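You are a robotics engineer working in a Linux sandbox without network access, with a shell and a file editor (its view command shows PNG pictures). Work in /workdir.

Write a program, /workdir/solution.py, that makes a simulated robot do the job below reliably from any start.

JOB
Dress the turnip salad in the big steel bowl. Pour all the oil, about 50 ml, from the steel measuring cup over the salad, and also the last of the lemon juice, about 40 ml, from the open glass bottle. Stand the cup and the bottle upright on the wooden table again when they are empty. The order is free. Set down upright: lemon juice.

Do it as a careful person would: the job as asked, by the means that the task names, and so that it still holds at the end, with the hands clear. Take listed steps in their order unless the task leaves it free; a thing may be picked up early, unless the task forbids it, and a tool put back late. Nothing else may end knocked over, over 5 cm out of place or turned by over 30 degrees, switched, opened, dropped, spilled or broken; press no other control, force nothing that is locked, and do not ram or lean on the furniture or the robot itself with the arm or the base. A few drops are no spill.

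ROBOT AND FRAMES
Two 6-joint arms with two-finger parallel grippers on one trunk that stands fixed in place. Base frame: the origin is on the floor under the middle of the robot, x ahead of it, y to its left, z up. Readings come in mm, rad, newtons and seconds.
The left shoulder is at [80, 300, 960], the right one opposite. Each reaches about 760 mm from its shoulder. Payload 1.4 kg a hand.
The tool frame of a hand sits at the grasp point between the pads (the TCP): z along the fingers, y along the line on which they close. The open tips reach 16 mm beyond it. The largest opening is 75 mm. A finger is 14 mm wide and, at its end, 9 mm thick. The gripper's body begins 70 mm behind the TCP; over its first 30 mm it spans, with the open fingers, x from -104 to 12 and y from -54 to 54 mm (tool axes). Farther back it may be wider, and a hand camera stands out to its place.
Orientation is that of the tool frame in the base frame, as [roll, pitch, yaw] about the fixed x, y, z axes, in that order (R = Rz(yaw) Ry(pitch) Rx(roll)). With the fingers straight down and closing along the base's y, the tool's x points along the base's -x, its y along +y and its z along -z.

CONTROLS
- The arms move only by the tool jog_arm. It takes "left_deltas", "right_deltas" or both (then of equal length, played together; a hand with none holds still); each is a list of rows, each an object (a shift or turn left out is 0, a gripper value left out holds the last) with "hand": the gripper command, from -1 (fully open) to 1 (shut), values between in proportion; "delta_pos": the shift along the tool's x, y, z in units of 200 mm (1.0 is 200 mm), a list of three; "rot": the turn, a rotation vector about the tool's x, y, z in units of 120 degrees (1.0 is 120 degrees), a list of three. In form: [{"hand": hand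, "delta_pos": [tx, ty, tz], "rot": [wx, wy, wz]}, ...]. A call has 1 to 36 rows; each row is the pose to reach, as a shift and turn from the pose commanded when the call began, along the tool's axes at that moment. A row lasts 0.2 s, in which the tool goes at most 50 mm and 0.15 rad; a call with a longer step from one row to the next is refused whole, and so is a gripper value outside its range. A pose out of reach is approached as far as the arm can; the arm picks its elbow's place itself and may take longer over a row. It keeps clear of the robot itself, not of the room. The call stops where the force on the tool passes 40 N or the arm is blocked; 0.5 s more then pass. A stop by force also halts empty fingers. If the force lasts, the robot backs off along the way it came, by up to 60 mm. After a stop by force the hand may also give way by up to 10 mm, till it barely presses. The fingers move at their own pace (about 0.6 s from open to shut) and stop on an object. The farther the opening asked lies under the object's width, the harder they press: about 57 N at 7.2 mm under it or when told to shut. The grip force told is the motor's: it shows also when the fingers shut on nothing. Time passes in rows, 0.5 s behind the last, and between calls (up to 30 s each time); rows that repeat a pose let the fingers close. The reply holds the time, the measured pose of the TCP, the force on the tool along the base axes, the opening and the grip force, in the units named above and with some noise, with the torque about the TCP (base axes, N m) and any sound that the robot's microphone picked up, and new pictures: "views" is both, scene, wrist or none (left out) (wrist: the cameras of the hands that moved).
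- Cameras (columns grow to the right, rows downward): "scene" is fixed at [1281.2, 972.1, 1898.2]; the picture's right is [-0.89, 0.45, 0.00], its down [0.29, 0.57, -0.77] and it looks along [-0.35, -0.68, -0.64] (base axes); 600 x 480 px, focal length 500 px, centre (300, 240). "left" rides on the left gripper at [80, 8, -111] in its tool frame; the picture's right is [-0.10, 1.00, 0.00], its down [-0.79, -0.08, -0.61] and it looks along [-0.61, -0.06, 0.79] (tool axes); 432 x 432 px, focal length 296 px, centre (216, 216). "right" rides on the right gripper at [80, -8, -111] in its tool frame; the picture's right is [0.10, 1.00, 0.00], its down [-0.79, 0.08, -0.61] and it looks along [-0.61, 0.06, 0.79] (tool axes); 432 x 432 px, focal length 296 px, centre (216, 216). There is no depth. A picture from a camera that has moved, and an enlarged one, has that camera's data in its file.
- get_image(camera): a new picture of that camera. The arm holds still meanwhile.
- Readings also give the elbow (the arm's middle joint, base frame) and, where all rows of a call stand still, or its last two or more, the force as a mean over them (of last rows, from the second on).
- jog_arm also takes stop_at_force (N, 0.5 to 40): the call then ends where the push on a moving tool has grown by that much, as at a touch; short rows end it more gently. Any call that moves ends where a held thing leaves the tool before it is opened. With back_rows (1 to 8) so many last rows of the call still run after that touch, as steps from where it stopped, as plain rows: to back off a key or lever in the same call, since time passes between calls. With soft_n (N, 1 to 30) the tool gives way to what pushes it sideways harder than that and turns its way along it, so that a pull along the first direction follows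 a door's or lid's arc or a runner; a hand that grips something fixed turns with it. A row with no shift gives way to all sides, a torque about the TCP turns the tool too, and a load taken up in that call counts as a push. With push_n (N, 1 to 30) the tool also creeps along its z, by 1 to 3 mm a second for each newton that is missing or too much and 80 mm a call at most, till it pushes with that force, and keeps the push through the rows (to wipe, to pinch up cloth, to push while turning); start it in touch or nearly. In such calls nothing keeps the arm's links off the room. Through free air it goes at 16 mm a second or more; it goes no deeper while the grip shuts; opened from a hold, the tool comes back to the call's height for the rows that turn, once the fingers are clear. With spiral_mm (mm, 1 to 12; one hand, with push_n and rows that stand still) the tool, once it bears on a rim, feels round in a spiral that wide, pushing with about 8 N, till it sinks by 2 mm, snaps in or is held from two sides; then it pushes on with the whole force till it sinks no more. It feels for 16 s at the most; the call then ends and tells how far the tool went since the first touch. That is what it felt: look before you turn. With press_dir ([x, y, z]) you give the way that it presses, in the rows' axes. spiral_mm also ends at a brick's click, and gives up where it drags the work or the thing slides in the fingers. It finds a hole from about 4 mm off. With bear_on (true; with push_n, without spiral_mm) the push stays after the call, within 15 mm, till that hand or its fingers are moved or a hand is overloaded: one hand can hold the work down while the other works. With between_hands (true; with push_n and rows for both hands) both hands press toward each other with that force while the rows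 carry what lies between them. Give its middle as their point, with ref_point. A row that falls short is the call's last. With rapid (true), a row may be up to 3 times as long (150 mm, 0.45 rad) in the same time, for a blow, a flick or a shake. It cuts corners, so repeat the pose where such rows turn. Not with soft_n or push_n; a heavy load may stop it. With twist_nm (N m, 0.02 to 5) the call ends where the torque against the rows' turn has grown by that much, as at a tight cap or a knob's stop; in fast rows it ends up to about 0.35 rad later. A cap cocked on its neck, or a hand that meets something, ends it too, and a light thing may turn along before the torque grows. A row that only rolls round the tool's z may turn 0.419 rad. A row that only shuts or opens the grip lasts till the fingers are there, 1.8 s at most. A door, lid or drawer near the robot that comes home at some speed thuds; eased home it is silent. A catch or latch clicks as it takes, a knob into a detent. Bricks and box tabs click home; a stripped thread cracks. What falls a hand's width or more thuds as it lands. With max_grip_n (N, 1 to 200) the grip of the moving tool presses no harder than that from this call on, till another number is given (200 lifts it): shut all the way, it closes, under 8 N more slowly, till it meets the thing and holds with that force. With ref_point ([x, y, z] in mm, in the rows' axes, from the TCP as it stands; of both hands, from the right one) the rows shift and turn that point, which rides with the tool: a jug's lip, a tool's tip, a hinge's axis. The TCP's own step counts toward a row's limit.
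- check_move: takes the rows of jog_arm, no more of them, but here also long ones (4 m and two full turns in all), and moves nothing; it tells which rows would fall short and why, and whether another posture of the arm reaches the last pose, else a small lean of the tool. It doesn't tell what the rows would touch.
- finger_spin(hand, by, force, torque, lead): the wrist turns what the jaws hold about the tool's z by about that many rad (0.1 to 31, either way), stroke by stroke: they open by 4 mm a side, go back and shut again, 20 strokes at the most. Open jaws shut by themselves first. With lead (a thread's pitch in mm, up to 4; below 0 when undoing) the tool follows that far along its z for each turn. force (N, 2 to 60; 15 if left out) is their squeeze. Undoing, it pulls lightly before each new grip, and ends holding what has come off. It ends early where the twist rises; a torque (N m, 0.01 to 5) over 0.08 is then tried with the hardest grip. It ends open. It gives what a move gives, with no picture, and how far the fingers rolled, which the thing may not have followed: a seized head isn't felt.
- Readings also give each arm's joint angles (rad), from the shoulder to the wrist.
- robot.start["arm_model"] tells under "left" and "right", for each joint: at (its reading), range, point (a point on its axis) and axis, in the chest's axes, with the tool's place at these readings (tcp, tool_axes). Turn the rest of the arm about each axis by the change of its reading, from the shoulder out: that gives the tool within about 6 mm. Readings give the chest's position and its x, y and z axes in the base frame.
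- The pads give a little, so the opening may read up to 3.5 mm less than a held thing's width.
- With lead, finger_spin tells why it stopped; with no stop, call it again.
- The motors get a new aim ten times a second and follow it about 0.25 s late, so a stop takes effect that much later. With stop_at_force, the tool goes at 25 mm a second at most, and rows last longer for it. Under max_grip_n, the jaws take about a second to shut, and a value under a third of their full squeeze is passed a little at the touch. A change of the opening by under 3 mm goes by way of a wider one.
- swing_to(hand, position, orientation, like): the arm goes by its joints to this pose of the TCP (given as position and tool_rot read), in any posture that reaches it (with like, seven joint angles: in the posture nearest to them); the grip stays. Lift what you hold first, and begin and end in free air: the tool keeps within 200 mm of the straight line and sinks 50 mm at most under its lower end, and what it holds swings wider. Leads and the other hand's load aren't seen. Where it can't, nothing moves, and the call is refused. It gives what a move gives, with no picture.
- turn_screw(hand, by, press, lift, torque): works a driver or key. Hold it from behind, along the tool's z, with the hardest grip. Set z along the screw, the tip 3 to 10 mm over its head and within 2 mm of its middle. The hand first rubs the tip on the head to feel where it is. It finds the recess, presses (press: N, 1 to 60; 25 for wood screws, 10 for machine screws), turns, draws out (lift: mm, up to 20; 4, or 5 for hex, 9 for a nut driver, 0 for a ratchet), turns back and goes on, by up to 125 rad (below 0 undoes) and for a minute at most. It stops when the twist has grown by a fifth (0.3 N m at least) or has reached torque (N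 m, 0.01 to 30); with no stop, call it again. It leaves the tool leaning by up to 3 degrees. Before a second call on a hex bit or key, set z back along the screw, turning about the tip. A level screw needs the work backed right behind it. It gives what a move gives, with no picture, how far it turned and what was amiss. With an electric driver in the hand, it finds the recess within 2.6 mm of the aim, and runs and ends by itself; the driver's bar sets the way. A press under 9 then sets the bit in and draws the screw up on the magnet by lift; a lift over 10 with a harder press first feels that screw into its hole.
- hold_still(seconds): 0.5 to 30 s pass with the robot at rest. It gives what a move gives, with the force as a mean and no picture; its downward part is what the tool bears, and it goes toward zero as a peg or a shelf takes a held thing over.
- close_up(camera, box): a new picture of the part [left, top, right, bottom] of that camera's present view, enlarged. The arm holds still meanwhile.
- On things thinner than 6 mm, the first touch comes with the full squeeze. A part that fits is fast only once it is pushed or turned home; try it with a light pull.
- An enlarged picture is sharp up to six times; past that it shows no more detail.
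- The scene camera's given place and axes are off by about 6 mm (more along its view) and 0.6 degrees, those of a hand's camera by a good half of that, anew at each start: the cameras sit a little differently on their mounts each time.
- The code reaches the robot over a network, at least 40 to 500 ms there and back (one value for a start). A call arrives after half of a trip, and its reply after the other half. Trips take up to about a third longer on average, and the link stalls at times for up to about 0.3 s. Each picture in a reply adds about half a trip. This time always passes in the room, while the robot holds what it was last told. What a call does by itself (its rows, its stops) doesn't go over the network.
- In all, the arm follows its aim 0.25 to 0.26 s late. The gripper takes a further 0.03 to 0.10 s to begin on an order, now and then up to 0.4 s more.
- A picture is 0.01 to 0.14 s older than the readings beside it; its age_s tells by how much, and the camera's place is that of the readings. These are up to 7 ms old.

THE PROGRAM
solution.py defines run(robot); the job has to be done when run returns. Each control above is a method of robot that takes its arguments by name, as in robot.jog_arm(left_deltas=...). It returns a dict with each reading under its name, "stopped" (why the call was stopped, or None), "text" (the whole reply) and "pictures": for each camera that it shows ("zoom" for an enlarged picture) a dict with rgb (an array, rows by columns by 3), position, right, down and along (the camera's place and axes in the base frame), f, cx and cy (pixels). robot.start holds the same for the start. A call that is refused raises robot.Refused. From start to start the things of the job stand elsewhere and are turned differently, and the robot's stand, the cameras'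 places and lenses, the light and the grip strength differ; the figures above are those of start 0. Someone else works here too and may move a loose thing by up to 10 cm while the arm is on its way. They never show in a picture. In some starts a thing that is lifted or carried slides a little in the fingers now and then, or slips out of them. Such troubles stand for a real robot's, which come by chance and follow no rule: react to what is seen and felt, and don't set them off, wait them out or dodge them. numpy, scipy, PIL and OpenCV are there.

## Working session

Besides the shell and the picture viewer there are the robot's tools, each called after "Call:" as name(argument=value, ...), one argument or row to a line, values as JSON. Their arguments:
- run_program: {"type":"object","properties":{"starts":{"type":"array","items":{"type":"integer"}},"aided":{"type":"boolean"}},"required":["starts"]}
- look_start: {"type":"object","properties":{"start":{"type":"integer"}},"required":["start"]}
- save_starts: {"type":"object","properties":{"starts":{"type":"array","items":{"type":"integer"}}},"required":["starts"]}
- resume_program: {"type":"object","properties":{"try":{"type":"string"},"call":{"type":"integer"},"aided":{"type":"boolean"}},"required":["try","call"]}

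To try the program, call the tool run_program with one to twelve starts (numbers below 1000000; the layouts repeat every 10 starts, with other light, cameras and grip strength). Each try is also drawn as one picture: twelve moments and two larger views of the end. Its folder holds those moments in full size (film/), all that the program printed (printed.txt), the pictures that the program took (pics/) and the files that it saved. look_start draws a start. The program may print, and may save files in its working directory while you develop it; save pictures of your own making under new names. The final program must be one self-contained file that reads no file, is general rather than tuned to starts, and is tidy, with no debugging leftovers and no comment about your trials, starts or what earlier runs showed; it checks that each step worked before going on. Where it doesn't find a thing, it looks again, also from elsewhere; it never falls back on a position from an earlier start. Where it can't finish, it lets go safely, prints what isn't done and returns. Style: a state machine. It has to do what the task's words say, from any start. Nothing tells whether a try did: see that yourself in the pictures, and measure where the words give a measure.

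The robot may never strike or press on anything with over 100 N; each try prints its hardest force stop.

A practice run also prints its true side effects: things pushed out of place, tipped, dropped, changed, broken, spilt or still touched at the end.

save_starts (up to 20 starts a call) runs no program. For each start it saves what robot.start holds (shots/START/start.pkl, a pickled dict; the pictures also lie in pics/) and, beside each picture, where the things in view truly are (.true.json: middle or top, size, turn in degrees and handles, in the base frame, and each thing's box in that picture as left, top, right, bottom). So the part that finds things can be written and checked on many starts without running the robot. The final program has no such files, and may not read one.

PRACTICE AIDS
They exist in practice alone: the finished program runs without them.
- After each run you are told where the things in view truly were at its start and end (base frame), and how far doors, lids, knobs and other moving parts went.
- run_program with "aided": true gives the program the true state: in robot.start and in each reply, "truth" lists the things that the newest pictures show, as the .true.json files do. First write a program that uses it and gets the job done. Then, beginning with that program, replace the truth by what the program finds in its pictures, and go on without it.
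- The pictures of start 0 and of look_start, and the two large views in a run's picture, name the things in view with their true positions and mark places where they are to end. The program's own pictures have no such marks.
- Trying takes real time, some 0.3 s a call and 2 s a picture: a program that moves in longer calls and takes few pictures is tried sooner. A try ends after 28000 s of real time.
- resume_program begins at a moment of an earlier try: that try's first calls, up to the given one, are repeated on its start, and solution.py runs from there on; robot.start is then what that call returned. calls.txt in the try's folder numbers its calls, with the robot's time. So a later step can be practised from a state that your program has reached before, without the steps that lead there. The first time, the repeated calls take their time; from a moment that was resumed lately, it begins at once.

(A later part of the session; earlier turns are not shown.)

```bash
cd /workdir/dev; cat p2_plan.py
```

```text
# ---------------------------------------------------------------- planning

JOINT_ROOM = 0.07
RIM_GAP = 32.0
LIFT = 40.0
OVERVIEW_HEIGHT = BOTTLE.height + 15


@dataclass
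class Grasp:
    """The tool's pose in the standing vessel's frame, and the vessel's pose in the tool frame once it is held."""
    tool: tuple
    hold: tuple
    approach: np.ndarray    # shifts from the grasp to the places from which the hand looks on its way in


@dataclass
class Pour:
    carry: tuple            # from the lifted vessel to above the bowl
    tip: tuple              # from there to the full tilt


def loaded_balls(arm, path, vessel, hold):
    centres, radii = arm.balls(path, vessel.held_width)
    load = place(compose(path, hold), vessel.balls[:, :3])
    return np.concatenate([centres, load], -2), np.r_[radii, vessel.balls[:, 3]]


def cup_grasps():
    """Pinches across the handle, leaning along it and, where reach demands it, a little askew."""
    flip, lean, roll, skew = grid([0, np.pi], rad(np.arange(10, 61, 5)), rad(np.arange(-20, 21, 5)),
                                  rad(np.arange(-32, 33, 8)))
    straight = turn('z', flip) @ turn('x', roll) @ turn('y', np.pi - lean)
    R = turn('z', skew) @ straight
    spot = CUP.grip_point
    hold = invert((spot + 6 * straight[..., 2], straight))
    cost = (np.abs(roll) / rad(5)) ** 1.5 + (np.abs(skew) / rad(10)) ** 1.5 + np.abs(lean - rad(50)) / rad(8)
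    return (spot + 6 * R[..., 2], R), hold, np.tile(45 * UP, (len(cost), 1, 1)), cost


def bottle_grasps():
    """Grasps round the body from all sides, with the fingers sloping down a little."""
    heading, pitch = grid(rad(np.arange(-180, 180, 6)), rad([60, 65, 70]))
    R = turn('z', heading) @ turn('y', np.pi - pitch)
    ahead = turn('z', heading)[..., 0]
    tool = (BOTTLE.grip_point + 0 * ahead, R)
    approach = np.stack([up * UP - back * ahead for back, up in ((115, 32), (80, 10), (50, 0))], 1)
    return tool, invert(tool), approach, np.abs(pitch - rad(65)) / rad(10)


def rate_grasps(arm, table, vessel, tool, approach):
    """A cost for each grasp's tight spots; infinite where it is out of reach or would touch something."""
    stand = table.standing[vessel]
    at = compose(stand, tool)
    near = approach[:, -1]
    room, gap, own_gap, low = np.inf, np.inf, np.inf, np.inf
    for offset in (0 * near, near / 2, LIFT * UP + 0 * near, *np.swapaxes(approach, 0, 1)):
        pose = shifted(at, offset)
        centres, radii = arm.balls(pose, OPEN_WIDTH)
        room = np.minimum(room, arm.joints(pose)[1])
        gap = np.minimum(gap, table.clearance(centres, radii, skip=vessel))
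        own_gap = np.minimum(own_gap, gaps_to(vessel, stand, centres, radii)[..., 14:].min(-1))
        beyond = centres[..., 6:, 0] + radii[6:] > stand[0][0] + 60
        floor = table.height + np.where(beyond, CLUTTER_HEIGHT - 5, 20)
        low = np.minimum(low, (centres[..., 6:, 2] - radii[6:] - floor).min(-1))
    cost = (np.maximum(0.3 - room, 0) * 8 + np.maximum(40 - gap, 0) / 6 + np.maximum(20 - own_gap, 0) / 8
            + np.maximum(10 - low, 0) / 10 + np.abs(arm.joints(at)[0][..., 4]) * (3 if vessel is BOTTLE else 0.5))
    return np.where((room > JOINT_ROOM) & (gap > 8) & (own_gap > 6) & (low > 0), cost, np.inf)


def plan_grasp(arm, table, vessel):
    """The best grasp from which the vessel can also be emptied, or None."""
    tool, hold, approach, cost = cup_grasps() if vessel is CUP else bottle_grasps()
    cost = cost + rate_grasps(arm, table, vessel, tool, approach)
    for _ in range(12):
        i = np.argmin(cost)
        if not np.isfinite(cost[i]):
            break
        grasp = Grasp(pick(tool, i), pick(hold, i), approach[i])
        lifted = shifted(compose(table.standing[vessel], grasp.tool), LIFT * UP)
        if plan_pour(arm, table, vessel, grasp.hold, lifted):
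            return grasp
        cost[angle_between(hold[1], hold[1][i]) < rad(7.5)] = np.inf
    return None


def wrist_rotation(wrist):
    return turn('y', wrist[..., 0]) @ turn('x', wrist[..., 1]) @ turn('z', wrist[..., 2])


def neighbours(shape):
    """All pairs of neighbouring nodes of a grid, as two arrays of flat indices."""
    nodes = np.stack(grid(*[np.arange(n) for n in shape]), -1)
    beside = nodes[:, None] + np.stack(grid(*[[-1, 0, 1]] * len(shape)), -1)
    inside = ((beside >= 0) & (beside < shape)).all(-1)
    return np.nonzero(inside)[0], np.ravel_multi_index(beside[inside].T, shape)


def smoothed(corners, n):
    """So many points along the line through the corners, rounded off, with its ends kept."""
    share = np.linspace(0, len(corners) - 1, n)
    points = np.stack([np.interp(share, np.arange(len(corners)), c) for c in corners.T], -1)
    padded = np.pad(points, ((15, 15), (0, 0)), 'reflect', reflect_type='odd')
    return ndimage.gaussian_filter1d(padded, 3.5, axis=0)[15:-15]


def pouring_poses(arm, table, vessel, hold, wrist, nearer):
    """Tool poses with the given wrist angles (pitch, yaw, roll) that put the vessel's lip over the bowl,
    nearer to the arm than its middle by so much, and as low as the bowl's rim and the table allow. Returns the poses and the lip's places."""
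    M = wrist_rotation(wrist)
    axis = (M @ hold[1])[..., 2]
    downhill = axis * axis[..., 2:] - UP
    downhill = downhill / np.maximum(np.linalg.norm(downhill, axis=-1, keepdims=True), 0.6)
    reach = M @ hold[0] + vessel.height * axis + vessel.mouth_radius * downhill
    # Until the flow may start, the lip can stay back toward the shoulder, which saves reach.
    early = vessel.flow_tilt - np.arccos(np.clip(axis[..., 2:], -1, 1))
    to = table.bowl[:2] - arm.base[:2]
    ahead = turn('z', np.arctan2(to[1], to[0]))
    back = np.maximum(np.interp(early, rad([-25, 0, 8, 25]), [0, 55, 75, 130]), nearer)
    to = to - back * unit(to) - vessel.throw * rotate(ahead, axis)[..., :2]
    aside = (M @ WRIST_TO_TCP + reach)[..., 1]
    swing = turn('z', np.arctan2(to[..., 1], to[..., 0]) - np.arcsin(np.clip(aside / np.linalg.norm(to, axis=-1), -1, 1)))
    rim = table.height + BOWL.height + RIM_GAP
    lip = np.concatenate([arm.base[:2] + to, np.full_like(early, rim)], -1)
    pose = lip - rotate(swing, reach), swing @ M
    centres, radii = loaded_balls(arm, pose, vessel, hold)
    outside = np.linalg.norm(centres[..., :2] - table.bowl[:2], axis=-1) - BOWL.radius - radii
    floor = np.maximum(rim - 1.5 * np.maximum(outside - 25, 0), table.height + CLUTTER_HEIGHT + 20)
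    rise = np.maximum((floor + radii - centres[..., 2]).max(-1), 0)[..., None] * UP
    return shifted(pose, rise), lip + rise


def rate_pouring(arm, table, vessel, hold, pose, lip):
    """A cost for each pouring pose; infinite where it is out of reach, touches something or wets the hand."""
    room = arm.joints(pose)[1]
    gap = table.clearance(*loaded_balls(arm, pose, vessel, hold), skip=vessel)
    R = pose[1] @ hold[1]
    flowing = tilt_of(R) > vessel.flow_tilt
    centres, radii = arm.balls(pose, vessel.held_width)
    offset = centres - lip[..., None, :]
    offset[..., 2] = np.maximum(offset[..., 2], 0)
    dry = np.where(flowing, (np.linalg.norm(offset, axis=-1) - radii).min(-1), np.inf)
    over_handle = flowing & (vessel is CUP) & (-R[..., 2, 0] > 0.5 * np.hypot(R[..., 2, 0], R[..., 2, 1]))
    drop = np.where(flowing, lip[..., 2] - table.height - BOWL.height, 0)
    cost = drop / 25 + np.maximum(0.25 - room, 0) * 10 + np.maximum(50 - dry, 0) / 8
    return np.where((room > JOINT_ROOM) & (gap > 15) & (dry > 25) & ~over_handle, cost, np.inf)


def plan_carry(arm, table, vessel, hold, start, end):
    """A clear way for the held vessel between a place just above the table and a place above the bowl."""
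    first, last = compose(start, hold), compose(end, hold)
    inward = unit((arm.base - first[0]) * [1, 1, 0])
    away = unit((first[0] - table.bowl) * [1, 1, 0])
    rise = max(last[0][2] - first[0][2], 0)
    spin = Rotation.from_matrix(first[1].T @ last[1]).as_rotvec()
    best, best_cost = None, np.inf
    for turned, pull, push, extra in zip(*grid([0, 0.5, 1], [0, 60, 120], [0, 50], [0, 20])):
        via = (first[0] + (rise + extra) * UP + pull * inward + push * away,
               first[1] @ Rotation.from_rotvec(turned * spin).as_matrix())
        steps = [shifted(first, 0.4 * rise * UP)] if turned == 0 else []
        path = compose(through(first, *steps, via, last), invert(hold))
        centres, radii = loaded_balls(arm, path, vessel, hold)
        room, gap = arm.joints(path)[1].min(), table.clearance(centres, radii, skip=vessel).min()
        start_gap = table.clearance(*loaded_balls(arm, start, vessel, hold), skip=vessel)
        if room > JOINT_ROOM - 0.03 and gap > min(15, start_gap - 3) and table.headroom(centres, radii).min() > 15:
            cost = len(path[0]) / 20 + max(0.2 - room, 0) * 15 + max(30 - gap, 0) / 5
            if cost < best_cost:
                best, best_cost = path, cost
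    return best


def plan_pour(arm, table, vessel, hold, start):
    """How to bring the held vessel from the tool pose start over the bowl and tip it empty, or None.
    The tipping is the cheapest way through a grid of wrist angles along which the tilt keeps growing."""
    axes = rad(np.arange(30, 181, 7.5)), rad(np.arange(-80, 81, 8)), rad(np.linspace(-112, 112, 23))
    wrist = np.stack(grid(*axes), -1)
    tilt = tilt_of(wrist_rotation(wrist) @ hold[1])
    cost, nearer = np.full(len(wrist), np.inf), np.zeros(len(wrist))
    for distance, penalty in ((10, 0.0), (32, 1.5), (52, 4.0)):
        todo = np.flatnonzero((tilt < vessel.empty_tilt + rad(10)) & (cost > 3 + penalty))
        pose, lip = pouring_poses(arm, table, vessel, hold, wrist[todo], distance)
        ok = arm.joints(pose)[1] > JOINT_ROOM
        rated = rate_pouring(arm, table, vessel, hold, pick(pose, ok), lip[ok]) + penalty
        better = rated < cost[todo[ok]]
        cost[todo[ok][better]], nearer[todo[ok][better]] = rated[better], distance
    ends = np.flatnonzero(np.isfinite(cost) & (tilt > vessel.empty_tilt))
    starts = np.flatnonzero(np.isfinite(cost) & (tilt < vessel.safe_tilt))
    if not len(ends) or not len(starts):
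        return None
    a, b = neighbours([len(axis) for axis in axes])
    weight = np.linalg.norm(wrist[b] - wrist[a], axis=1) * (cost[a] + cost[b] + 2)
    usable = np.isfinite(weight) & (tilt[b] > tilt[a] + rad(1))
    graph = sparse.csr_matrix((weight[usable], (b[usable], a[usable])), (len(wrist), len(wrist)))
    to_go, onward, _ = dijkstra(graph, indices=ends, min_only=True, return_predecessors=True)
    first = pouring_poses(arm, table, vessel, hold, wrist[starts], nearer[starts, None])[0]
    total = to_go[starts] + 2 * cost[starts] + 2 * angle_between(first[1], start[1]) + 12 * tilt[starts]
    for i in best_apart(wrist[starts], -total, rad(18), 6):
        nodes = [starts[i]]
        while onward[nodes[-1]] >= 0:
            nodes.append(onward[nodes[-1]])
        way = smoothed(np.c_[wrist[nodes], ndimage.maximum_filter1d(nearer[nodes], 3)], 60)
        tip = pouring_poses(arm, table, vessel, hold, way[:, :3], way[:, 3:])[0]
        tip[0][:, 2] = ndimage.uniform_filter1d(ndimage.maximum_filter1d(tip[0][:, 2], 5), 5, mode='nearest')
        if arm.joints(tip)[1].min() < JOINT_ROOM / 2:
            continue
        if table.clearance(*loaded_balls(arm, tip, vessel, hold), skip=vessel).min() < 12:
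            continue
        carry = plan_carry(arm, table, vessel, hold, start, pick(tip, 0))
        if carry is not None:
            return Pour(carry, tip)
    return None


def plan_travel(arm, table, start, end, above=0.0):
    """A clear way for the open hand that keeps so far above the table, or None."""
    def tightness(path):
        centres, radii = arm.balls(path, OPEN_WIDTH)
        return np.minimum(table.clearance(centres, radii), table.headroom(centres, radii) - above)

    need = min(25, tightness(start) - 3, tightness(end) - 3)
    raised = [np.array([0, -lean, -fold, lean + fold, 0, 0]) for lean, fold in ((0.25, 0), (0.3, 0.25), (0.6, 0))]
    qa, qb = arm.joints(start)[0], arm.joints(end)[0]
    vias = [[]] + [[q + lift] for lift in raised for q in (qb, qa, (qa + qb) / 2)] + [[qa + lift, qb + lift] for lift in raised]
    for via in vias:
        poses = [start] + [arm.pose(np.clip(q, JOINT_LOW + 0.12, JOINT_HIGH - 0.12)) for q in via] + [end]
        path = join(*[arm.swing_path(a, b) for a, b in zip(poses, poses[1:])])
        if tightness(path).min() > need:
            return path
    return None


def plan_overview(arm, table, points, aside=0.0):
    """A pose high over everything from which the hand's camera shows the points, or None.
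    It looks from the side of the shoulder, turned by aside."""
    middle = points.mean(0)
    distance, slope, veer = grid(np.arange(200, 481, 35), rad(np.arange(20, 71, 5)), rad(np.arange(-30, 31, 15)))
    heading = turn('z', np.arctan2(*(middle - arm.base)[1::-1]) + aside + veer)
    eye = middle - distance[:, None] * (heading @ turn('y', slope))[..., 0]
    R = heading @ turn('y', np.pi / 2 + slope + rad(19))
    poses = eye - R @ arm.camera[0], R
    local = place(invert(compose(poses, arm.camera)), points)
    centres, radii = arm.balls(poses, OPEN_WIDTH)
    room = arm.joints(poses)[1]
    # The hand's true aim is off by some degrees, so the points should stay in view with the camera nodding.
    seen = np.mean([arm.in_view(local @ turn('x', nod)).mean(-1) for nod in rad([-6, 0, 6])], axis=0)
    cost = 12 * (1 - seen) + distance / 100 + np.maximum(0.2 - room, 0) * 8 + np.abs(veer) - 3 * slope
    usable = (room > JOINT_ROOM) & (table.headroom(centres, radii) > OVERVIEW_HEIGHT + 25) & (seen > 0.5)
    return pick(poses, np.argmin(np.where(usable, cost, np.inf))) if usable.any() else None


def plan_return(arm, table, vessel, hold, home, start):
    """The tool's pose for standing the vessel on a free place at or beside its old one, and the way to just
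    above there; or None."""
    aside = np.array([0, np.sign(home[0][1] - table.bowl[1]), 0])
    for distance in (0, 25, 50, 75, 100):
        spot = shifted(home, distance * aside)
        if table.clearance(*arm.balls(spot, OPEN_WIDTH), skip=vessel) < 2:
            continue
        if table.clearance(*loaded_balls(arm, spot, vessel, hold), skip=vessel) < 5:
            continue
        above = shifted(spot, LIFT * UP)
        path = plan_carry(arm, table, vessel, hold, above, start)
        if path is not None:
            return spot, join(backward(path), line(pick(path, 0), above))
    return None
```

```bash
cd /workdir/dev; cat p3_vision.py p3b_find.py
```

```text
# ---------------------------------------------------------------- seeing

class View:
    """A picture with its camera. For a hand's camera, the part that the fingers may cover counts as unseen."""

    def __init__(self, picture, arm=None, shift=0.0):
        self.pose = np.asarray(picture['position']) + shift, np.c_[picture['right'], picture['down'], picture['along']]
        self.focal, self.centre = picture['f'], np.array([picture['cx'], picture['cy']])
        self.rgb = np.ascontiguousarray(picture['rgb'], np.float32) / 255
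        self.size = np.array(self.rgb.shape[1::-1])
        self.free = np.ones(self.rgb.shape[:2], np.float32)
        self.lean_slack = rad(4) if arm else rad(0.5)
        if arm:
            self.free *= arm.in_view(100 * self.rays(1))
        self.fields = {}

    def rays(self, step):
        u, v = np.meshgrid(*[(np.arange(0.5, n, step) - c) / self.focal for n, c in zip(self.size, self.centre)])
        return np.dstack([u, v, np.ones_like(u)])

    def points_at_height(self, z, step, up=UP):
        """Where a grid of pixels meets a level plane, if up is how the vertical appears."""
        rays = self.rays(step).reshape(-1, 3) @ self.pose[1].T
        along = (z - self.pose[0][2]) / np.where(np.abs(rays @ up) < 0.02, np.inf, rays @ up)
        return (self.pose[0] + along[:, None] * rays)[along > 0]

    def project(self, points):
        local = (points - self.pose[0]) @ self.pose[1]
        return self.centre + self.focal * local[..., :2] / np.maximum(local[..., 2:], 1.0)

    def pixels_per_mm(self, point):
        return self.focal / max((point - self.pose[0]) @ self.pose[1][:, 2], 30.0)

    @staticmethod
    def sample(image, pixels):
        flat = (pixels - 0.5).astype(np.float32).reshape(-1, pixels.shape[-2], 2)
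        parts = [cv2.remap(image, flat[i:i + 30000], None, cv2.INTER_LINEAR) for i in range(0, len(flat), 30000)]
        return np.concatenate(parts).reshape(pixels.shape[:-1] + image.shape[2:])

    def at(self, image, pose, points):
        return self.sample(image, self.project(place(pose, points)))

    def average(self, image, pose, points):
        """The image's mean over those of the points that are in view."""
        pixels = self.project(place(pose, points))
        seen = self.sample(self.free, pixels)
        return (self.sample(image, pixels) * seen).sum(-1) / np.maximum(seen.sum(-1), len(points) / 6)

    @cached_property
    def gradients(self):
        lab = cv2.GaussianBlur(cv2.cvtColor(self.rgb, cv2.COLOR_RGB2Lab) * np.float32([1, 1.5, 1.5]), (0, 0), 1.0)
        return cv2.Scharr(lab, -1, 1, 0) / 32, cv2.Scharr(lab, -1, 0, 1) / 32

    @cached_property
    def warmth(self):
        """About 0 for steel, and well above it for wood, salad and oil."""
        red, _, blue = cv2.split(cv2.GaussianBlur(self.rgb, (0, 0), 1.0))
        return (red - blue) / (red + blue + 0.1)

    @cached_property
    def steel(self):
        """From 0 to 1: how much greyer than the table's wood each pixel is."""
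        wood = max(np.percentile(self.warmth[self.free > 0], 75), 0.2)
        return ramp(self.warmth / wood, 0.9, 0.55)

    @cached_property
    def salad(self):
        """From 0 to 1: how yellow and full of edges it is round each pixel."""
        gx, gy = self.gradients
        return ramp(cv2.GaussianBlur(np.hypot(gx[..., 0], gy[..., 0]), (0, 0), 3), 1.0, 2.5) * ramp(self.warmth, 0.15, 0.3)

    @cached_property
    def greenness(self):
        red, green, blue = cv2.split(cv2.GaussianBlur(self.rgb, (0, 0), 0.6))
        return (green - np.maximum(red, blue)) / (red + green + blue + 0.15)

    def edges(self, spread):
        """The edges' directions as doubled angles, scaled by the contrast nearby and spread over so many pixels."""
        if spread not in self.fields:
            gx, gy = self.gradients
            power = (gx * gx + gy * gy).sum(-1)
            scale = np.sqrt(power + 1e-6) * (np.sqrt(cv2.GaussianBlur(power, (0, 0), 5)) + 1.0)
            field = np.dstack([(gx * gx - gy * gy).sum(-1), 2 * (gx * gy).sum(-1)]) * (self.free / scale)[..., None]
            self.fields[spread] = cv2.GaussianBlur(field, (0, 0), spread) * float(np.sqrt(1 + spread ** 2 / 2))
        return self.fields[spread]

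    def trace(self, pose, outline):
        """The pixels of an outline's points, and its normals there."""
        pixels = self.project(place(pose, outline[0]))
        ahead = unit(self.project(place(pose, outline[0] + outline[1])) - pixels)
        return pixels, ahead[..., ::-1] * [-1, 1]

    def edge_strength(self, pixels, normals, spread):
        field, nx, ny = self.sample(self.edges(spread), pixels), normals[..., 0], normals[..., 1]
        return field[..., 0] * (nx * nx - ny * ny) + field[..., 1] * 2 * nx * ny

    def match(self, pose, outline, spread, least_seen=0.7):
        """How much of the outline's visible part lies on edges, from about 0 to 1."""
        pixels, normals = self.trace(pose, outline)
        seen = np.maximum(self.sample(self.free, pixels).mean(-1), least_seen)
        return np.tanh(self.edge_strength(pixels, normals, spread)).mean(-1) / seen

    def snap(self, poses, outline, width, height, height_slack):
        """Draw the poses onto the edges within width pixels of the outline, and toward standing on the table."""
        position, R = poses
        stiffness = np.diag(np.array([300, 300, 300, self.lean_slack, self.lean_slack, 1.0]) ** -2.0)
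        for width in np.geomspace(max(width, 2.5), 2.5, 10):
            pixels, normals = self.trace((position, R), outline)
            offsets = np.linspace(-width, width, 15)
            across = pixels[..., None, :] + offsets[:, None] * normals[..., None, :]
            strength = np.maximum(self.edge_strength(across, normals[..., None, :], 0.7 if width < 9 else 1.5), 0)
            pull = strength ** 3 * np.exp(-2.5 * (offsets / width) ** 2) + 1e-4
            miss = (pull * offsets).sum(-1) / pull.sum(-1)
            weight = np.tanh(3 * pull.max(-1)) / (1 + (2.5 * miss / width) ** 2) / (0.5 * width) ** 2
            points = place((position, R), outline[0])
            local = (points - self.pose[0]) @ self.pose[1]
            depth = np.maximum(local[..., 2:], 1.0)
            slope = np.concatenate([normals, -(normals * local[..., :2]).sum(-1, keepdims=True) / depth], -1)
            slope = slope @ self.pose[1].T * self.focal / depth
            J = np.concatenate([slope, np.cross(points - position[:, None], slope)], -1)
            up, away = R[..., 2], position - self.pose[0]
            J = np.concatenate([J, np.c_[up, np.cross(up, away)][:, None]], 1)
            miss = np.c_[miss, height - self.pose[0][2] - (away * up).sum(-1)]
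            weight = np.c_[weight, np.full(len(up), height_slack ** -2.0)]
            target = np.einsum('kni,kn->ki', J, weight * miss) - np.c_[0 * up, np.cross(UP, up)] @ stiffness
            step = np.linalg.solve(np.einsum('kni,kn,knj->kij', J, weight, J) + stiffness, target[..., None])[..., 0]
            position, R = position + step[:, :3], Rotation.from_rotvec(step[:, 3:]).as_matrix() @ R
        return position, R


def hoop(radius, z, n):
    """An outline is a pair: points, and short steps along the line from each."""
    points = circle(radius, z, n)
    return points, np.cross(UP, points) * 0.1 / radius


def polyline(corners, n):
    corners = np.asarray(corners, float)
    length = np.r_[0, np.cumsum(np.linalg.norm(np.diff(corners, axis=0), axis=1))]
    s = (np.arange(n) + 0.5) / n * length[-1]
    here, ahead = [np.stack([np.interp(t, length, c) for c in corners.T], -1) for t in (s, s + 0.1)]
    return here, ahead - here


def disc(radius, z):
    return np.concatenate([circle(radius * k / 3, z, 6 * k) for k in (1, 2, 3)])


class Appearance:
    """How a thing shows in pictures: a level circle to search for, further outlines, and its colours."""
    radius = height = 0.0
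    details = ()

    def __init__(self):
        self.circle = hoop(self.radius, self.height, 64)
        self.outline = join(self.circle, *self.details)

    def colours(self, view, poses):
        """From 0 to 1: how well the colours fit."""
        raise NotImplementedError

    def turned(self, view, poses):
        """The poses, turned about their own z so that the details fit."""
        return poses

    def score(self, view, poses, spread):
        return view.match(poses, self.circle, spread) * self.colours(view, poses)

    def spread(self, view, foot):
        return float(np.clip(np.round(self.radius * view.pixels_per_mm(foot + self.height * UP) / 14), 1, 8))

    def search(self, view, near, reach, height_slack):
        """The likeliest poses within reach of a place on the table, best first, each with its score."""
        spread = self.spread(view, near)
        across = unit(np.cross(near - view.pose[0], UP))
        guesses = []
        for nod in (-1.3, 0, 1.3) if view.lean_slack > rad(1) else (0,):
            R = Rotation.from_rotvec(nod * view.lean_slack * across).as_matrix()
            feet = view.points_at_height(near[2] + self.height, 1.5 * spread, R[:, 2]) - self.height * R[:, 2]
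            feet = feet[np.linalg.norm((feet - near)[:, :2], axis=1) < reach]
            guesses.append((feet, np.tile(R, (len(feet), 1, 1))))
        poses = join(*guesses)
        if not len(poses[0]):
            return []
        score = view.match(poses, pick(self.circle, slice(0, None, 4)), spread) + self.colours(view, poses)
        poses = view.snap(pick(poses, best_apart(poses[0], score, self.radius / 3, 12)), self.circle, 3 * spread, near[2], height_slack)
        poses = view.snap(self.turned(view, poses), self.outline, 2 * spread, near[2], height_slack)
        score = self.score(view, poses, max(0.7, spread / 4))
        return [(pick(poses, i), score[i]) for i in best_apart(poses[0], score, 2 * self.radius, 4)]

    def track(self, view, guess, slack):
        """The pose close to the guess that fits a picture from nearby, which may show only a part, and its score."""
        random = np.random.default_rng(0)
        middle = guess[0] + self.grip_point @ guess[1].T
        lean = Rotation.from_rotvec(random.normal(0, view.lean_slack * min(slack / 12, 1), (6000, 3))).as_matrix()
        poses = middle + random.normal(0, slack, (6000, 3)) + rotate(lean, guess[0] - middle), lean @ guess[1]
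        poses = self.facing(view, poses)
        poses = pick(poses, best_apart(poses[0], self.close_score(view, poses, 4.0), 2.0, 32))
        poses = view.snap(poses, self.close_outline, 14, guess[0][2], 25)
        score = self.close_score(view, poses, 1.0)
        astray = np.linalg.norm(place(poses, self.grip_point[None])[:, 0] - middle, axis=1) / slack
        best = np.argmax(score - 0.004 * astray ** 2)
        return pick(poses, best), score[best]

    def facing(self, view, poses):
        return poses


class BowlLook(Appearance):
    radius, height = BOWL.radius, BOWL.height - 1.5
    details = (hoop(113, BOWL.height - 1, 48),)
    surroundings = circle(160, height, 12)
    enough = 0.5

    def colours(self, view, poses):
        return ramp(view.average(view.salad, poses, disc(70, self.height - 10)), 0.05, 0.25)


class CupLook(Appearance):
    radius, height = 39.3, 51.5
    handle = polyline([(x, y, HANDLE_HEIGHT) for x, y in (
        (48, 8.2), (80, 8.2), (100, 9.2), (115, 10.1), (121, 8.3), (124.5, 4), (125.3, 0),
        (124.5, -4), (121, -8.3), (115, -10.1), (100, -9.2), (80, -8.2), (48, -8.2))], 48)
    details = (handle,)
    close_outline = join(hoop(radius, height, 64), handle)
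    grip_point = CUP.grip_point
    surroundings = circle(150, height, 12)
    enough, enough_close = 0.6, 0.72

    def colours(self, view, poses):
        return ramp(view.average(view.steel, poses, disc(32, self.height)), 0.1, 0.45)

    def handle_score(self, view, poses, spread):
        blade = np.array([(x, y, HANDLE_HEIGHT) for x in range(52, 120, 11) for y in (-4, 4)])
        return view.match(poses, self.handle, spread) * (0.5 + 0.5 * view.average(view.steel, poses, blade))

    def turned(self, view, poses):
        R = poses[1][:, None] @ turn('z', rad(np.arange(0, 360, 1.5)))
        score = self.handle_score(view, (poses[0][:, None], R), min(self.spread(view, poses[0][0]), 3.0))
        return poses[0], R[np.arange(len(R)), score.argmax(1)]

    def score(self, view, poses, spread, least_seen=0.7):
        rim = view.match(poses, self.circle, spread, least_seen) * self.colours(view, poses)
        return np.sqrt(ramp(rim, 0, 1) * ramp(self.handle_score(view, poses, spread), 0, 1))

    def close_score(self, view, poses, spread):
        return self.score(view, poses, spread, 0.35)


class BottleLook(Appearance):
    """The glass hardly shows, but the green ring on its neck does, and so do the label and the juice."""
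    radius, height = 15.5, 165.0
    juice = join(hoop(27.3, 21, 24), hoop(27.3, 3.5, 24))
    details = (juice,)
    sides = join(*[polyline([(-4, s * r, low), (-4, s * r, high)], n)
                   for s in (1, -1) for r, low, high, n in ((27, 4, 21, 8), (29.7, 25, 105, 14))])
    close_outline = join(hoop(radius, height, 32), juice, sides, hoop(30, 42, 16), hoop(30, 105, 16))
    grip_point = BOTTLE.grip_point
    surroundings = np.r_[circle(45, 0, 6), circle(45, 190, 6)]
    enough, enough_close = 0.55, 0.42

    def colours(self, view, poses):
        inside, on, outside = [view.at(view.greenness, poses, circle(r, self.height, 12)) for r in (6, 13.8, 22)]
        return ramp(ramp(on - np.maximum(inside, outside), 0.005, 0.035).mean(-1), 0.1, 0.75)

    def facing(self, view, poses):
        toward = rotate(np.swapaxes(poses[1], 1, 2), poses[0] - view.pose[0])
        return poses[0], poses[1] @ turn('z', np.arctan2(toward[:, 1], toward[:, 0]))

    def close_score(self, view, poses, spread):
        return view.match(poses, self.close_outline, spread, 0.6)


LOOKS = {BOWL: BowlLook(), CUP: CupLook(), BOTTLE: BottleLook()}


@dataclass
class Sighting:
    view: View
    apparent: tuple         # the pose that fits the picture; it leans as much as the camera's aim is off
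    stand: tuple            # the same, set level


def levelled(arm, thing, apparent):
    """Where a thing stands that the hand's camera shows leaning: the hand's true aim is off by that lean."""
    back = lean_of(apparent[1]).T
    tool = arm.measured[0]
    return tool + back @ (apparent[0] - tool), back @ apparent[1] if thing is CUP else np.eye(3)


class Eyes:
    """The cameras: a hand's where an arm is named, else the scene camera."""

    def __init__(self, robot):
        self.robot = robot
        self.scene_shift = np.zeros(3)

    def whole(self, arm):
        return View(self.robot.get_image(camera=arm.side)['pictures'][arm.side], arm)

    def enlarged(self, whole, arm, points):
        pixels = whole.project(points)
        half = np.clip((np.ptp(pixels, axis=0) / whole.size).max() / 2, 1 / 12, 0.48) * whole.size
        middle = np.clip((pixels.min(0) + pixels.max(0)) / 2, half, whole.size - half)
        box = np.r_[middle - half, middle + half].round().astype(int).tolist()
        picture = self.robot.close_up(camera=arm.side if arm else 'scene', box=box)['pictures']['zoom']
        return View(picture, arm, 0.0 if arm else self.scene_shift)

    def find(self, thing, places, reach, arm=None, height_slack=15.0):
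        """A sighting of the thing within reach of one of the places on the table, or None."""
        look = LOOKS[thing]
        whole = self.whole(arm) if arm else View(self.robot.start['pictures']['scene'], shift=self.scene_shift)
        guesses = []
        for near in places:
            view = whole if arm else self.enlarged(whole, arm, near + circle(reach + look.radius, look.height, 12))
            guesses += look.search(view, near, reach, height_slack)
        for guess, score in sorted(guesses, key=lambda found: -found[1])[:3]:
            if score < 0.1:
                break
            view = self.enlarged(whole, arm, place(guess, look.surroundings))
            middle = guess[0] + look.height * guess[1][:, 2]
            for pose, score in look.search(view, np.r_[middle[:2], places[0][2]], 90, height_slack)[:1]:
                if score > look.enough and tilt_of(pose[1]) < rad(12):
                    return Sighting(view, pose, levelled(arm, thing, pose) if arm else self.upright(thing, pose))
        return None

    @staticmethod
    def upright(thing, pose):
        middle = pose[0] + LOOKS[thing].height * pose[1][:, 2]
        return middle - LOOKS[thing].height * UP, lean_of(pose[1]).T @ pose[1] if thing is CUP else np.eye(3)
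```

```bash
cd /workdir/dev; cat p4_arm.py; cat spy.py; cat collect.py; cat t_plan.py
```

```text
# ---------------------------------------------------------------- driving an arm

ROW_SECONDS, MAX_ROWS = 0.2, 36
MAX_GIVE = 0.2


class Arm(ArmModel):
    """One arm of the robot. Its joints give under load, so it tells apart the pose that is wanted (goal),
    the pose that was commanded to get there (aim) and the pose that is read (measured)."""

    def __init__(self, robot, side):
        super().__init__(side)
        self.robot = robot
        self.read(robot.start)
        self.aim = self.goal = self.measured

    def read(self, reply):
        self.measured = (np.array(reply[self.side + '_position'], float),
                         Rotation.from_euler('xyz', reply[self.side + '_tool_rot']).as_matrix())
        self.opening = reply[self.side + '_gripper_width']

    def give(self, pose):
        """By how much each joint's command lies beyond the pose."""
        return np.clip(self.joints(self.aim)[0] - self.joints(pose)[0], -MAX_GIVE, MAX_GIVE)

    def jog(self, rows, hand=None):
        """Send one call with the given poses as its rows; tells whether it ran to its end."""
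        poses = [self.aim] + [pick(rows, i) for i in range(len(rows[0]))]
        rows = join(*[line(a, b, 48.0, 0.145) for a, b in zip(poses, poses[1:])])
        shift, spin = compose(invert(self.aim), rows)
        spin = Rotation.from_matrix(spin).as_rotvec()
        deltas = [{'delta_pos': (s / 200).tolist(), 'rot': (w / rad(120)).tolist()} for s, w in zip(shift, spin)]
        if hand is not None:
            deltas = [dict(row, hand=hand) for row in deltas]
        reply = self.robot.jog_arm(**{self.side + '_deltas': deltas})
        self.read(reply)
        self.aim = pick(rows, -1)
        if reply['stopped'] or any(key.startswith(self.side + ' hand out of reach') for key in reply):
            self.aim = self.goal = self.measured
            return False
        return True

    def follow(self, path, speed=160.0, spin=0.55, rows_per_call=MAX_ROWS - 6, adapt=True):
        """Go smoothly along the path; speed (mm/s) and spin (rad/s) may also be given for each of its poses.
        With adapt, each call makes up for the give that the joints showed at the end of the last one."""
        p, R = np.vstack([self.goal[0], path[0]]), np.concatenate([self.goal[1][None], path[1]])
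        seconds = np.maximum(np.linalg.norm(np.diff(p, axis=0), axis=1) / speed, angle_between(R[:-1], R[1:]) / spin)
        clock = np.r_[0, np.cumsum(seconds + 1e-6)]
        calls = int(np.ceil(clock[-1] / (ROW_SECONDS * (rows_per_call - 2))))
        n = int(np.ceil(clock[-1] / calls / ROW_SECONDS)) + 2
        pace = np.minimum(np.minimum(np.arange(1, n + 1), np.arange(n, 0, -1)) / 3, 1)
        for call in range(calls):
            index = np.interp((call + np.cumsum(pace) / pace.sum()) / calls * clock[-1], clock, np.arange(len(clock)))
            i = np.minimum(index.astype(int), len(p) - 2)
            f = (index - i)[:, None]
            step = Rotation.from_matrix(np.swapaxes(R[i], 1, 2) @ R[i + 1]).as_rotvec()
            rows = p[i] + f * (p[i + 1] - p[i]), R[i] @ Rotation.from_rotvec(f * step).as_matrix()
            give = self.give(self.goal)
            if adapt:
                give = give + np.minimum(np.arange(1, n + 1) / min(n, 5), 1)[:, None] * (self.give(self.measured) - give)
            q = np.clip(self.joints(rows)[0] + give, JOINT_LOW + 0.015, JOINT_HIGH - 0.015)
            q[:, 2] = np.maximum(q[:, 2], FOREARM_BEND + 0.1)
            if not self.jog(self.pose(q)):
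                return False
            self.goal = pick(rows, -1)
        return True

    def go(self, pose, **options):
        return self.follow(line(self.goal, pose), **options)

    def miss(self):
        return np.linalg.norm(self.goal[0] - self.measured[0])

    def settle(self, within=1.5):
        """Take out what sag and friction leave between the tool and its goal."""
        for _ in range(4):
            if self.miss() < within or not self.go(self.goal):
                break
        return self.miss() < within + 5

    def grip(self, shut):
        self.jog(pick(line(self.aim, self.aim), [0] * 4), hand=1.0 if shut else -1.0)

import pickle
np.set_printoptions(precision=1,suppress=True,linewidth=200)
class Spy:
    def __init__(s,robot): s.r=robot; s.start=robot.start; s.Refused=robot.Refused; s.log=[('start',{},robot.start)]; s.truth={t['name']:t for t in robot.start.get('truth',[])}
    def __getattr__(s,name):
        def f(**kw):
            r=getattr(s.r,name)(**kw); s.log.append((name,kw,r))
            if r.get('pictures'): s.truth.update({t['name']:t for t in r.get('truth',[])})
            extra=[l for l in r['text'].split('\n') if not l.startswith(('left_','right_','chest','clock','left joints','right joints'))]
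            if name=='jog_arm' and (extra or r['stopped']): print('   !!',len(s.log)-1,r['stopped'],extra)
            return r
        return f
def table_from_truth(T):
    c=T['measuring cup']; Rc=turn('z',rad(c['yaw'])); pc=np.array(c['centre'])-43.5*Rc[:,0]; pc[2]=890
    pb=np.array(T['lemon juice bottle']['centre']); pb[2]=890
    bw=np.array(T['steel salad bowl']['centre']); bw[2]=890
    return Table(bw,{CUP:(pc,Rc),BOTTLE:(pb,np.eye(3))})
def proj(c,P):
    d=np.asarray(P,float)-c['position']; z=d@c['along']
    return np.stack([c['cx']+c['f']*(d@c['right'])/z,c['cy']+c['f']*(d@c['down'])/z],-1)
def run(robot):
    robot=Spy(robot); sc=robot.start['pictures']['scene']; data=[]
    def keep(tag,r,cam,arm=None):
        t=table_from_truth(robot.truth)
        data.append(dict(tag=tag,pic=r['pictures'][cam],side=arm and arm.side,tool=arm and arm.measured,bowl=t.bowl,cup=t.standing[CUP],bottle=t.standing[BOTTLE],truth=r['truth']))
        return r['pictures'][cam]
    def zoom(tag,name,c,P,arm=None,least=40):
        u=proj(c,P); H,W=c['rgb'].shape[:2]; m=(u.min(0)+u.max(0))/2; h=max((np.ptp(u,axis=0)/[W/H,1]).max()/2,least); h=min(h,H/2); hw=h*W/H
        m=np.clip(m,[hw,h],[W-hw,H-h])
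        return keep(tag,robot.close_up(camera=name,box=[int(m[0]-hw),int(m[1]-h),int(m[0]+hw),int(m[1]+h)]),'zoom',arm)
    arms={s:Arm(robot,s) for s in ('left','right')}
    table=table_from_truth(robot.truth); keep('scene',robot.start,'scene')
    box=lambda x,y,z:np.stack(grid(x,y,z),-1)
    zoom('tileL','scene',sc,box([380,760],[80,540],[890,950]))
    zoom('tileR','scene',sc,box([380,760],[-560,-80],[890,1080]))
    zoom('sbowl','scene',sc,table.bowl+circle(165,110,12))
    zoom('scup','scene',sc,table.standing[CUP][0]+circle(140,40,12))
    zoom('sbottle','scene',sc,table.standing[BOTTLE][0]+box([-40,40],[-40,40],[-30,220]))
    for a in arms.values():
        up=a.aimed(a.goal[0]+[-10,0,105],rad(5))
        a.follow(join(line(a.goal,up),a.swing_path(up,a.rest())))
    for v,arm in ((CUP,arms['left']),(BOTTLE,arms['right'])):
        def look(tag,pose):
            global table
            if pose is None: print(tag,'no pose'); return
            t=table_from_truth(robot.truth)
            path=plan_travel(arm,t,arm.goal,pose,75)
            if path is None: print(tag,'no path'); return
            arm.follow(path); c=keep(tag,robot.get_image(camera=arm.side),arm.side,arm)
            t2=table_from_truth(robot.truth)
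            d=np.r_[t2.bowl-t.bowl,t2.standing[CUP][0]-t.standing[CUP][0],t2.standing[BOTTLE][0]-t.standing[BOTTLE][0]]
            if np.abs(d).max()>3: print(tag,'MOVED',d)
            return c
        table=table_from_truth(robot.truth)
        look('hbowl',plan_overview(arm,table,table.bowl+circle(122,126,16)))
        zoom('sbowl2','scene',sc,table.bowl+circle(230,110,12))
        def pts():
            t=table_from_truth(robot.truth)
            return place(t.standing[v],np.r_[circle(39,52,10),[[70,0,50],[100,0,50],[126,0,50]]] if v is CUP else np.r_[circle(30,0,6),circle(17,165,6)])
        c=look('over'+v.name[0],plan_overview(arm,table,pts()))
        if c and v is BOTTLE: zoom('overbz',arm.side,c,table_from_truth(robot.truth).standing[v][0]+circle(50,165,8),arm)
        table=table_from_truth(robot.truth)
        g=plan_grasp(arm,table,v)
        if g is None: print('no grasp'); continue
        stand=table.standing[v]; at=compose(stand,g.tool); pre=shifted(at,stand[1]@g.approach)
        c=look('close'+v.name[0],plan_close_look(arm,table,at,pts()))
        if c and v is BOTTLE: zoom('closebz',arm.side,c,stand[0]+circle(45,165,8),arm)
        if np.linalg.norm(table_from_truth(robot.truth).standing[v][0]-stand[0])<3:
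            c=look('pre'+v.name[0],pre)
            if c and v is BOTTLE: zoom('prebz',arm.side,c,stand[0]+circle(35,165,8),arm)
        arm.follow(plan_travel(arm,table_from_truth(robot.truth),arm.goal,arm.rest(),75))
    pickle.dump(data,open('data.pkl','wb'))
import sys,json,time
from functools import cached_property
exec(open('/workdir/dev/p1_model.py').read()+open('/workdir/dev/p2_plan.py').read())
np.set_printoptions(precision=0,suppress=True,linewidth=200)
def table_from_truth(th):
    T={t['name']:t for t in th}
    c=T['measuring cup']; Rc=turn('z',rad(c['yaw'])); pc=np.array(c['centre'])-43.5*Rc[:,0]; pc[2]=890
    pb=np.array(T['lemon juice bottle']['centre']); pb[2]=890
    bw=np.array(T['steel salad bowl']['centre']); bw[2]=890
    return Table(890.,{BOWL:(bw,np.eye(3)),CUP:(pc,Rc),BOTTLE:(pb,np.eye(3))})
def layout(s): return table_from_truth(json.load(open(f'/workdir/shots/{s}/pics/000_scene.true.json'))['things'])
def report(table,v,arm,tag=''):
    t=time.time(); g=plan_grasp(arm,table,v)
    if g is None: print(tag,v.name,'NO GRASP',table.standing[v][0],np.degrees(np.arctan2(table.standing[v][1][1,0],table.standing[v][1][0,0])).round(),table.bowl); return False
    at=compose(table.standing[v],g.tool); p=plan_pour(arm,table,v,g.hold,shifted(at,LIFT*UP))
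    q=arm.joints(p.tip)[0]; W=lambda q:np.degrees(np.r_[q[1:4].sum(),q[4:]])
    o=compose(p.tip,g.hold); tl=np.degrees(tilt_of(o[1])); lipz=place(o,circle(v.mouth_radius,v.height,24))[...,2].min(-1)-1016
    print(tag,v.name[:6],'grasp',W(arm.joints(at)[0]),'eps',np.degrees(at[1][2,1]).round(),'skew',np.degrees(angle_between(g.tool[1],g.hold[1].T)).round(),'gap',table.clearance(*arm.balls(at,75),skip=v).round(),'own',gaps_to(v,table.standing[v],*arm.balls(at,75))[14:].min().round(),'room %.2f'%arm.joints(at)[1],'| pour',W(q[0]),W(q[-1]),'tilt',tl[[0,-1]],'lip',lipz[tl>np.degrees(v.flow_tilt)][::9],'room %.2f %.2f'%(arm.joints(p.carry)[1].min(),arm.joints(p.tip)[1].min()),len(p.carry[0]),'%.1fs'%(time.time()-t))
    return True
if __name__=='__main__':
    for v,side in ((CUP,'left'),(BOTTLE,'right')):
        for s in range(10):
            report(layout(s),v,ArmModel(side),s)
```

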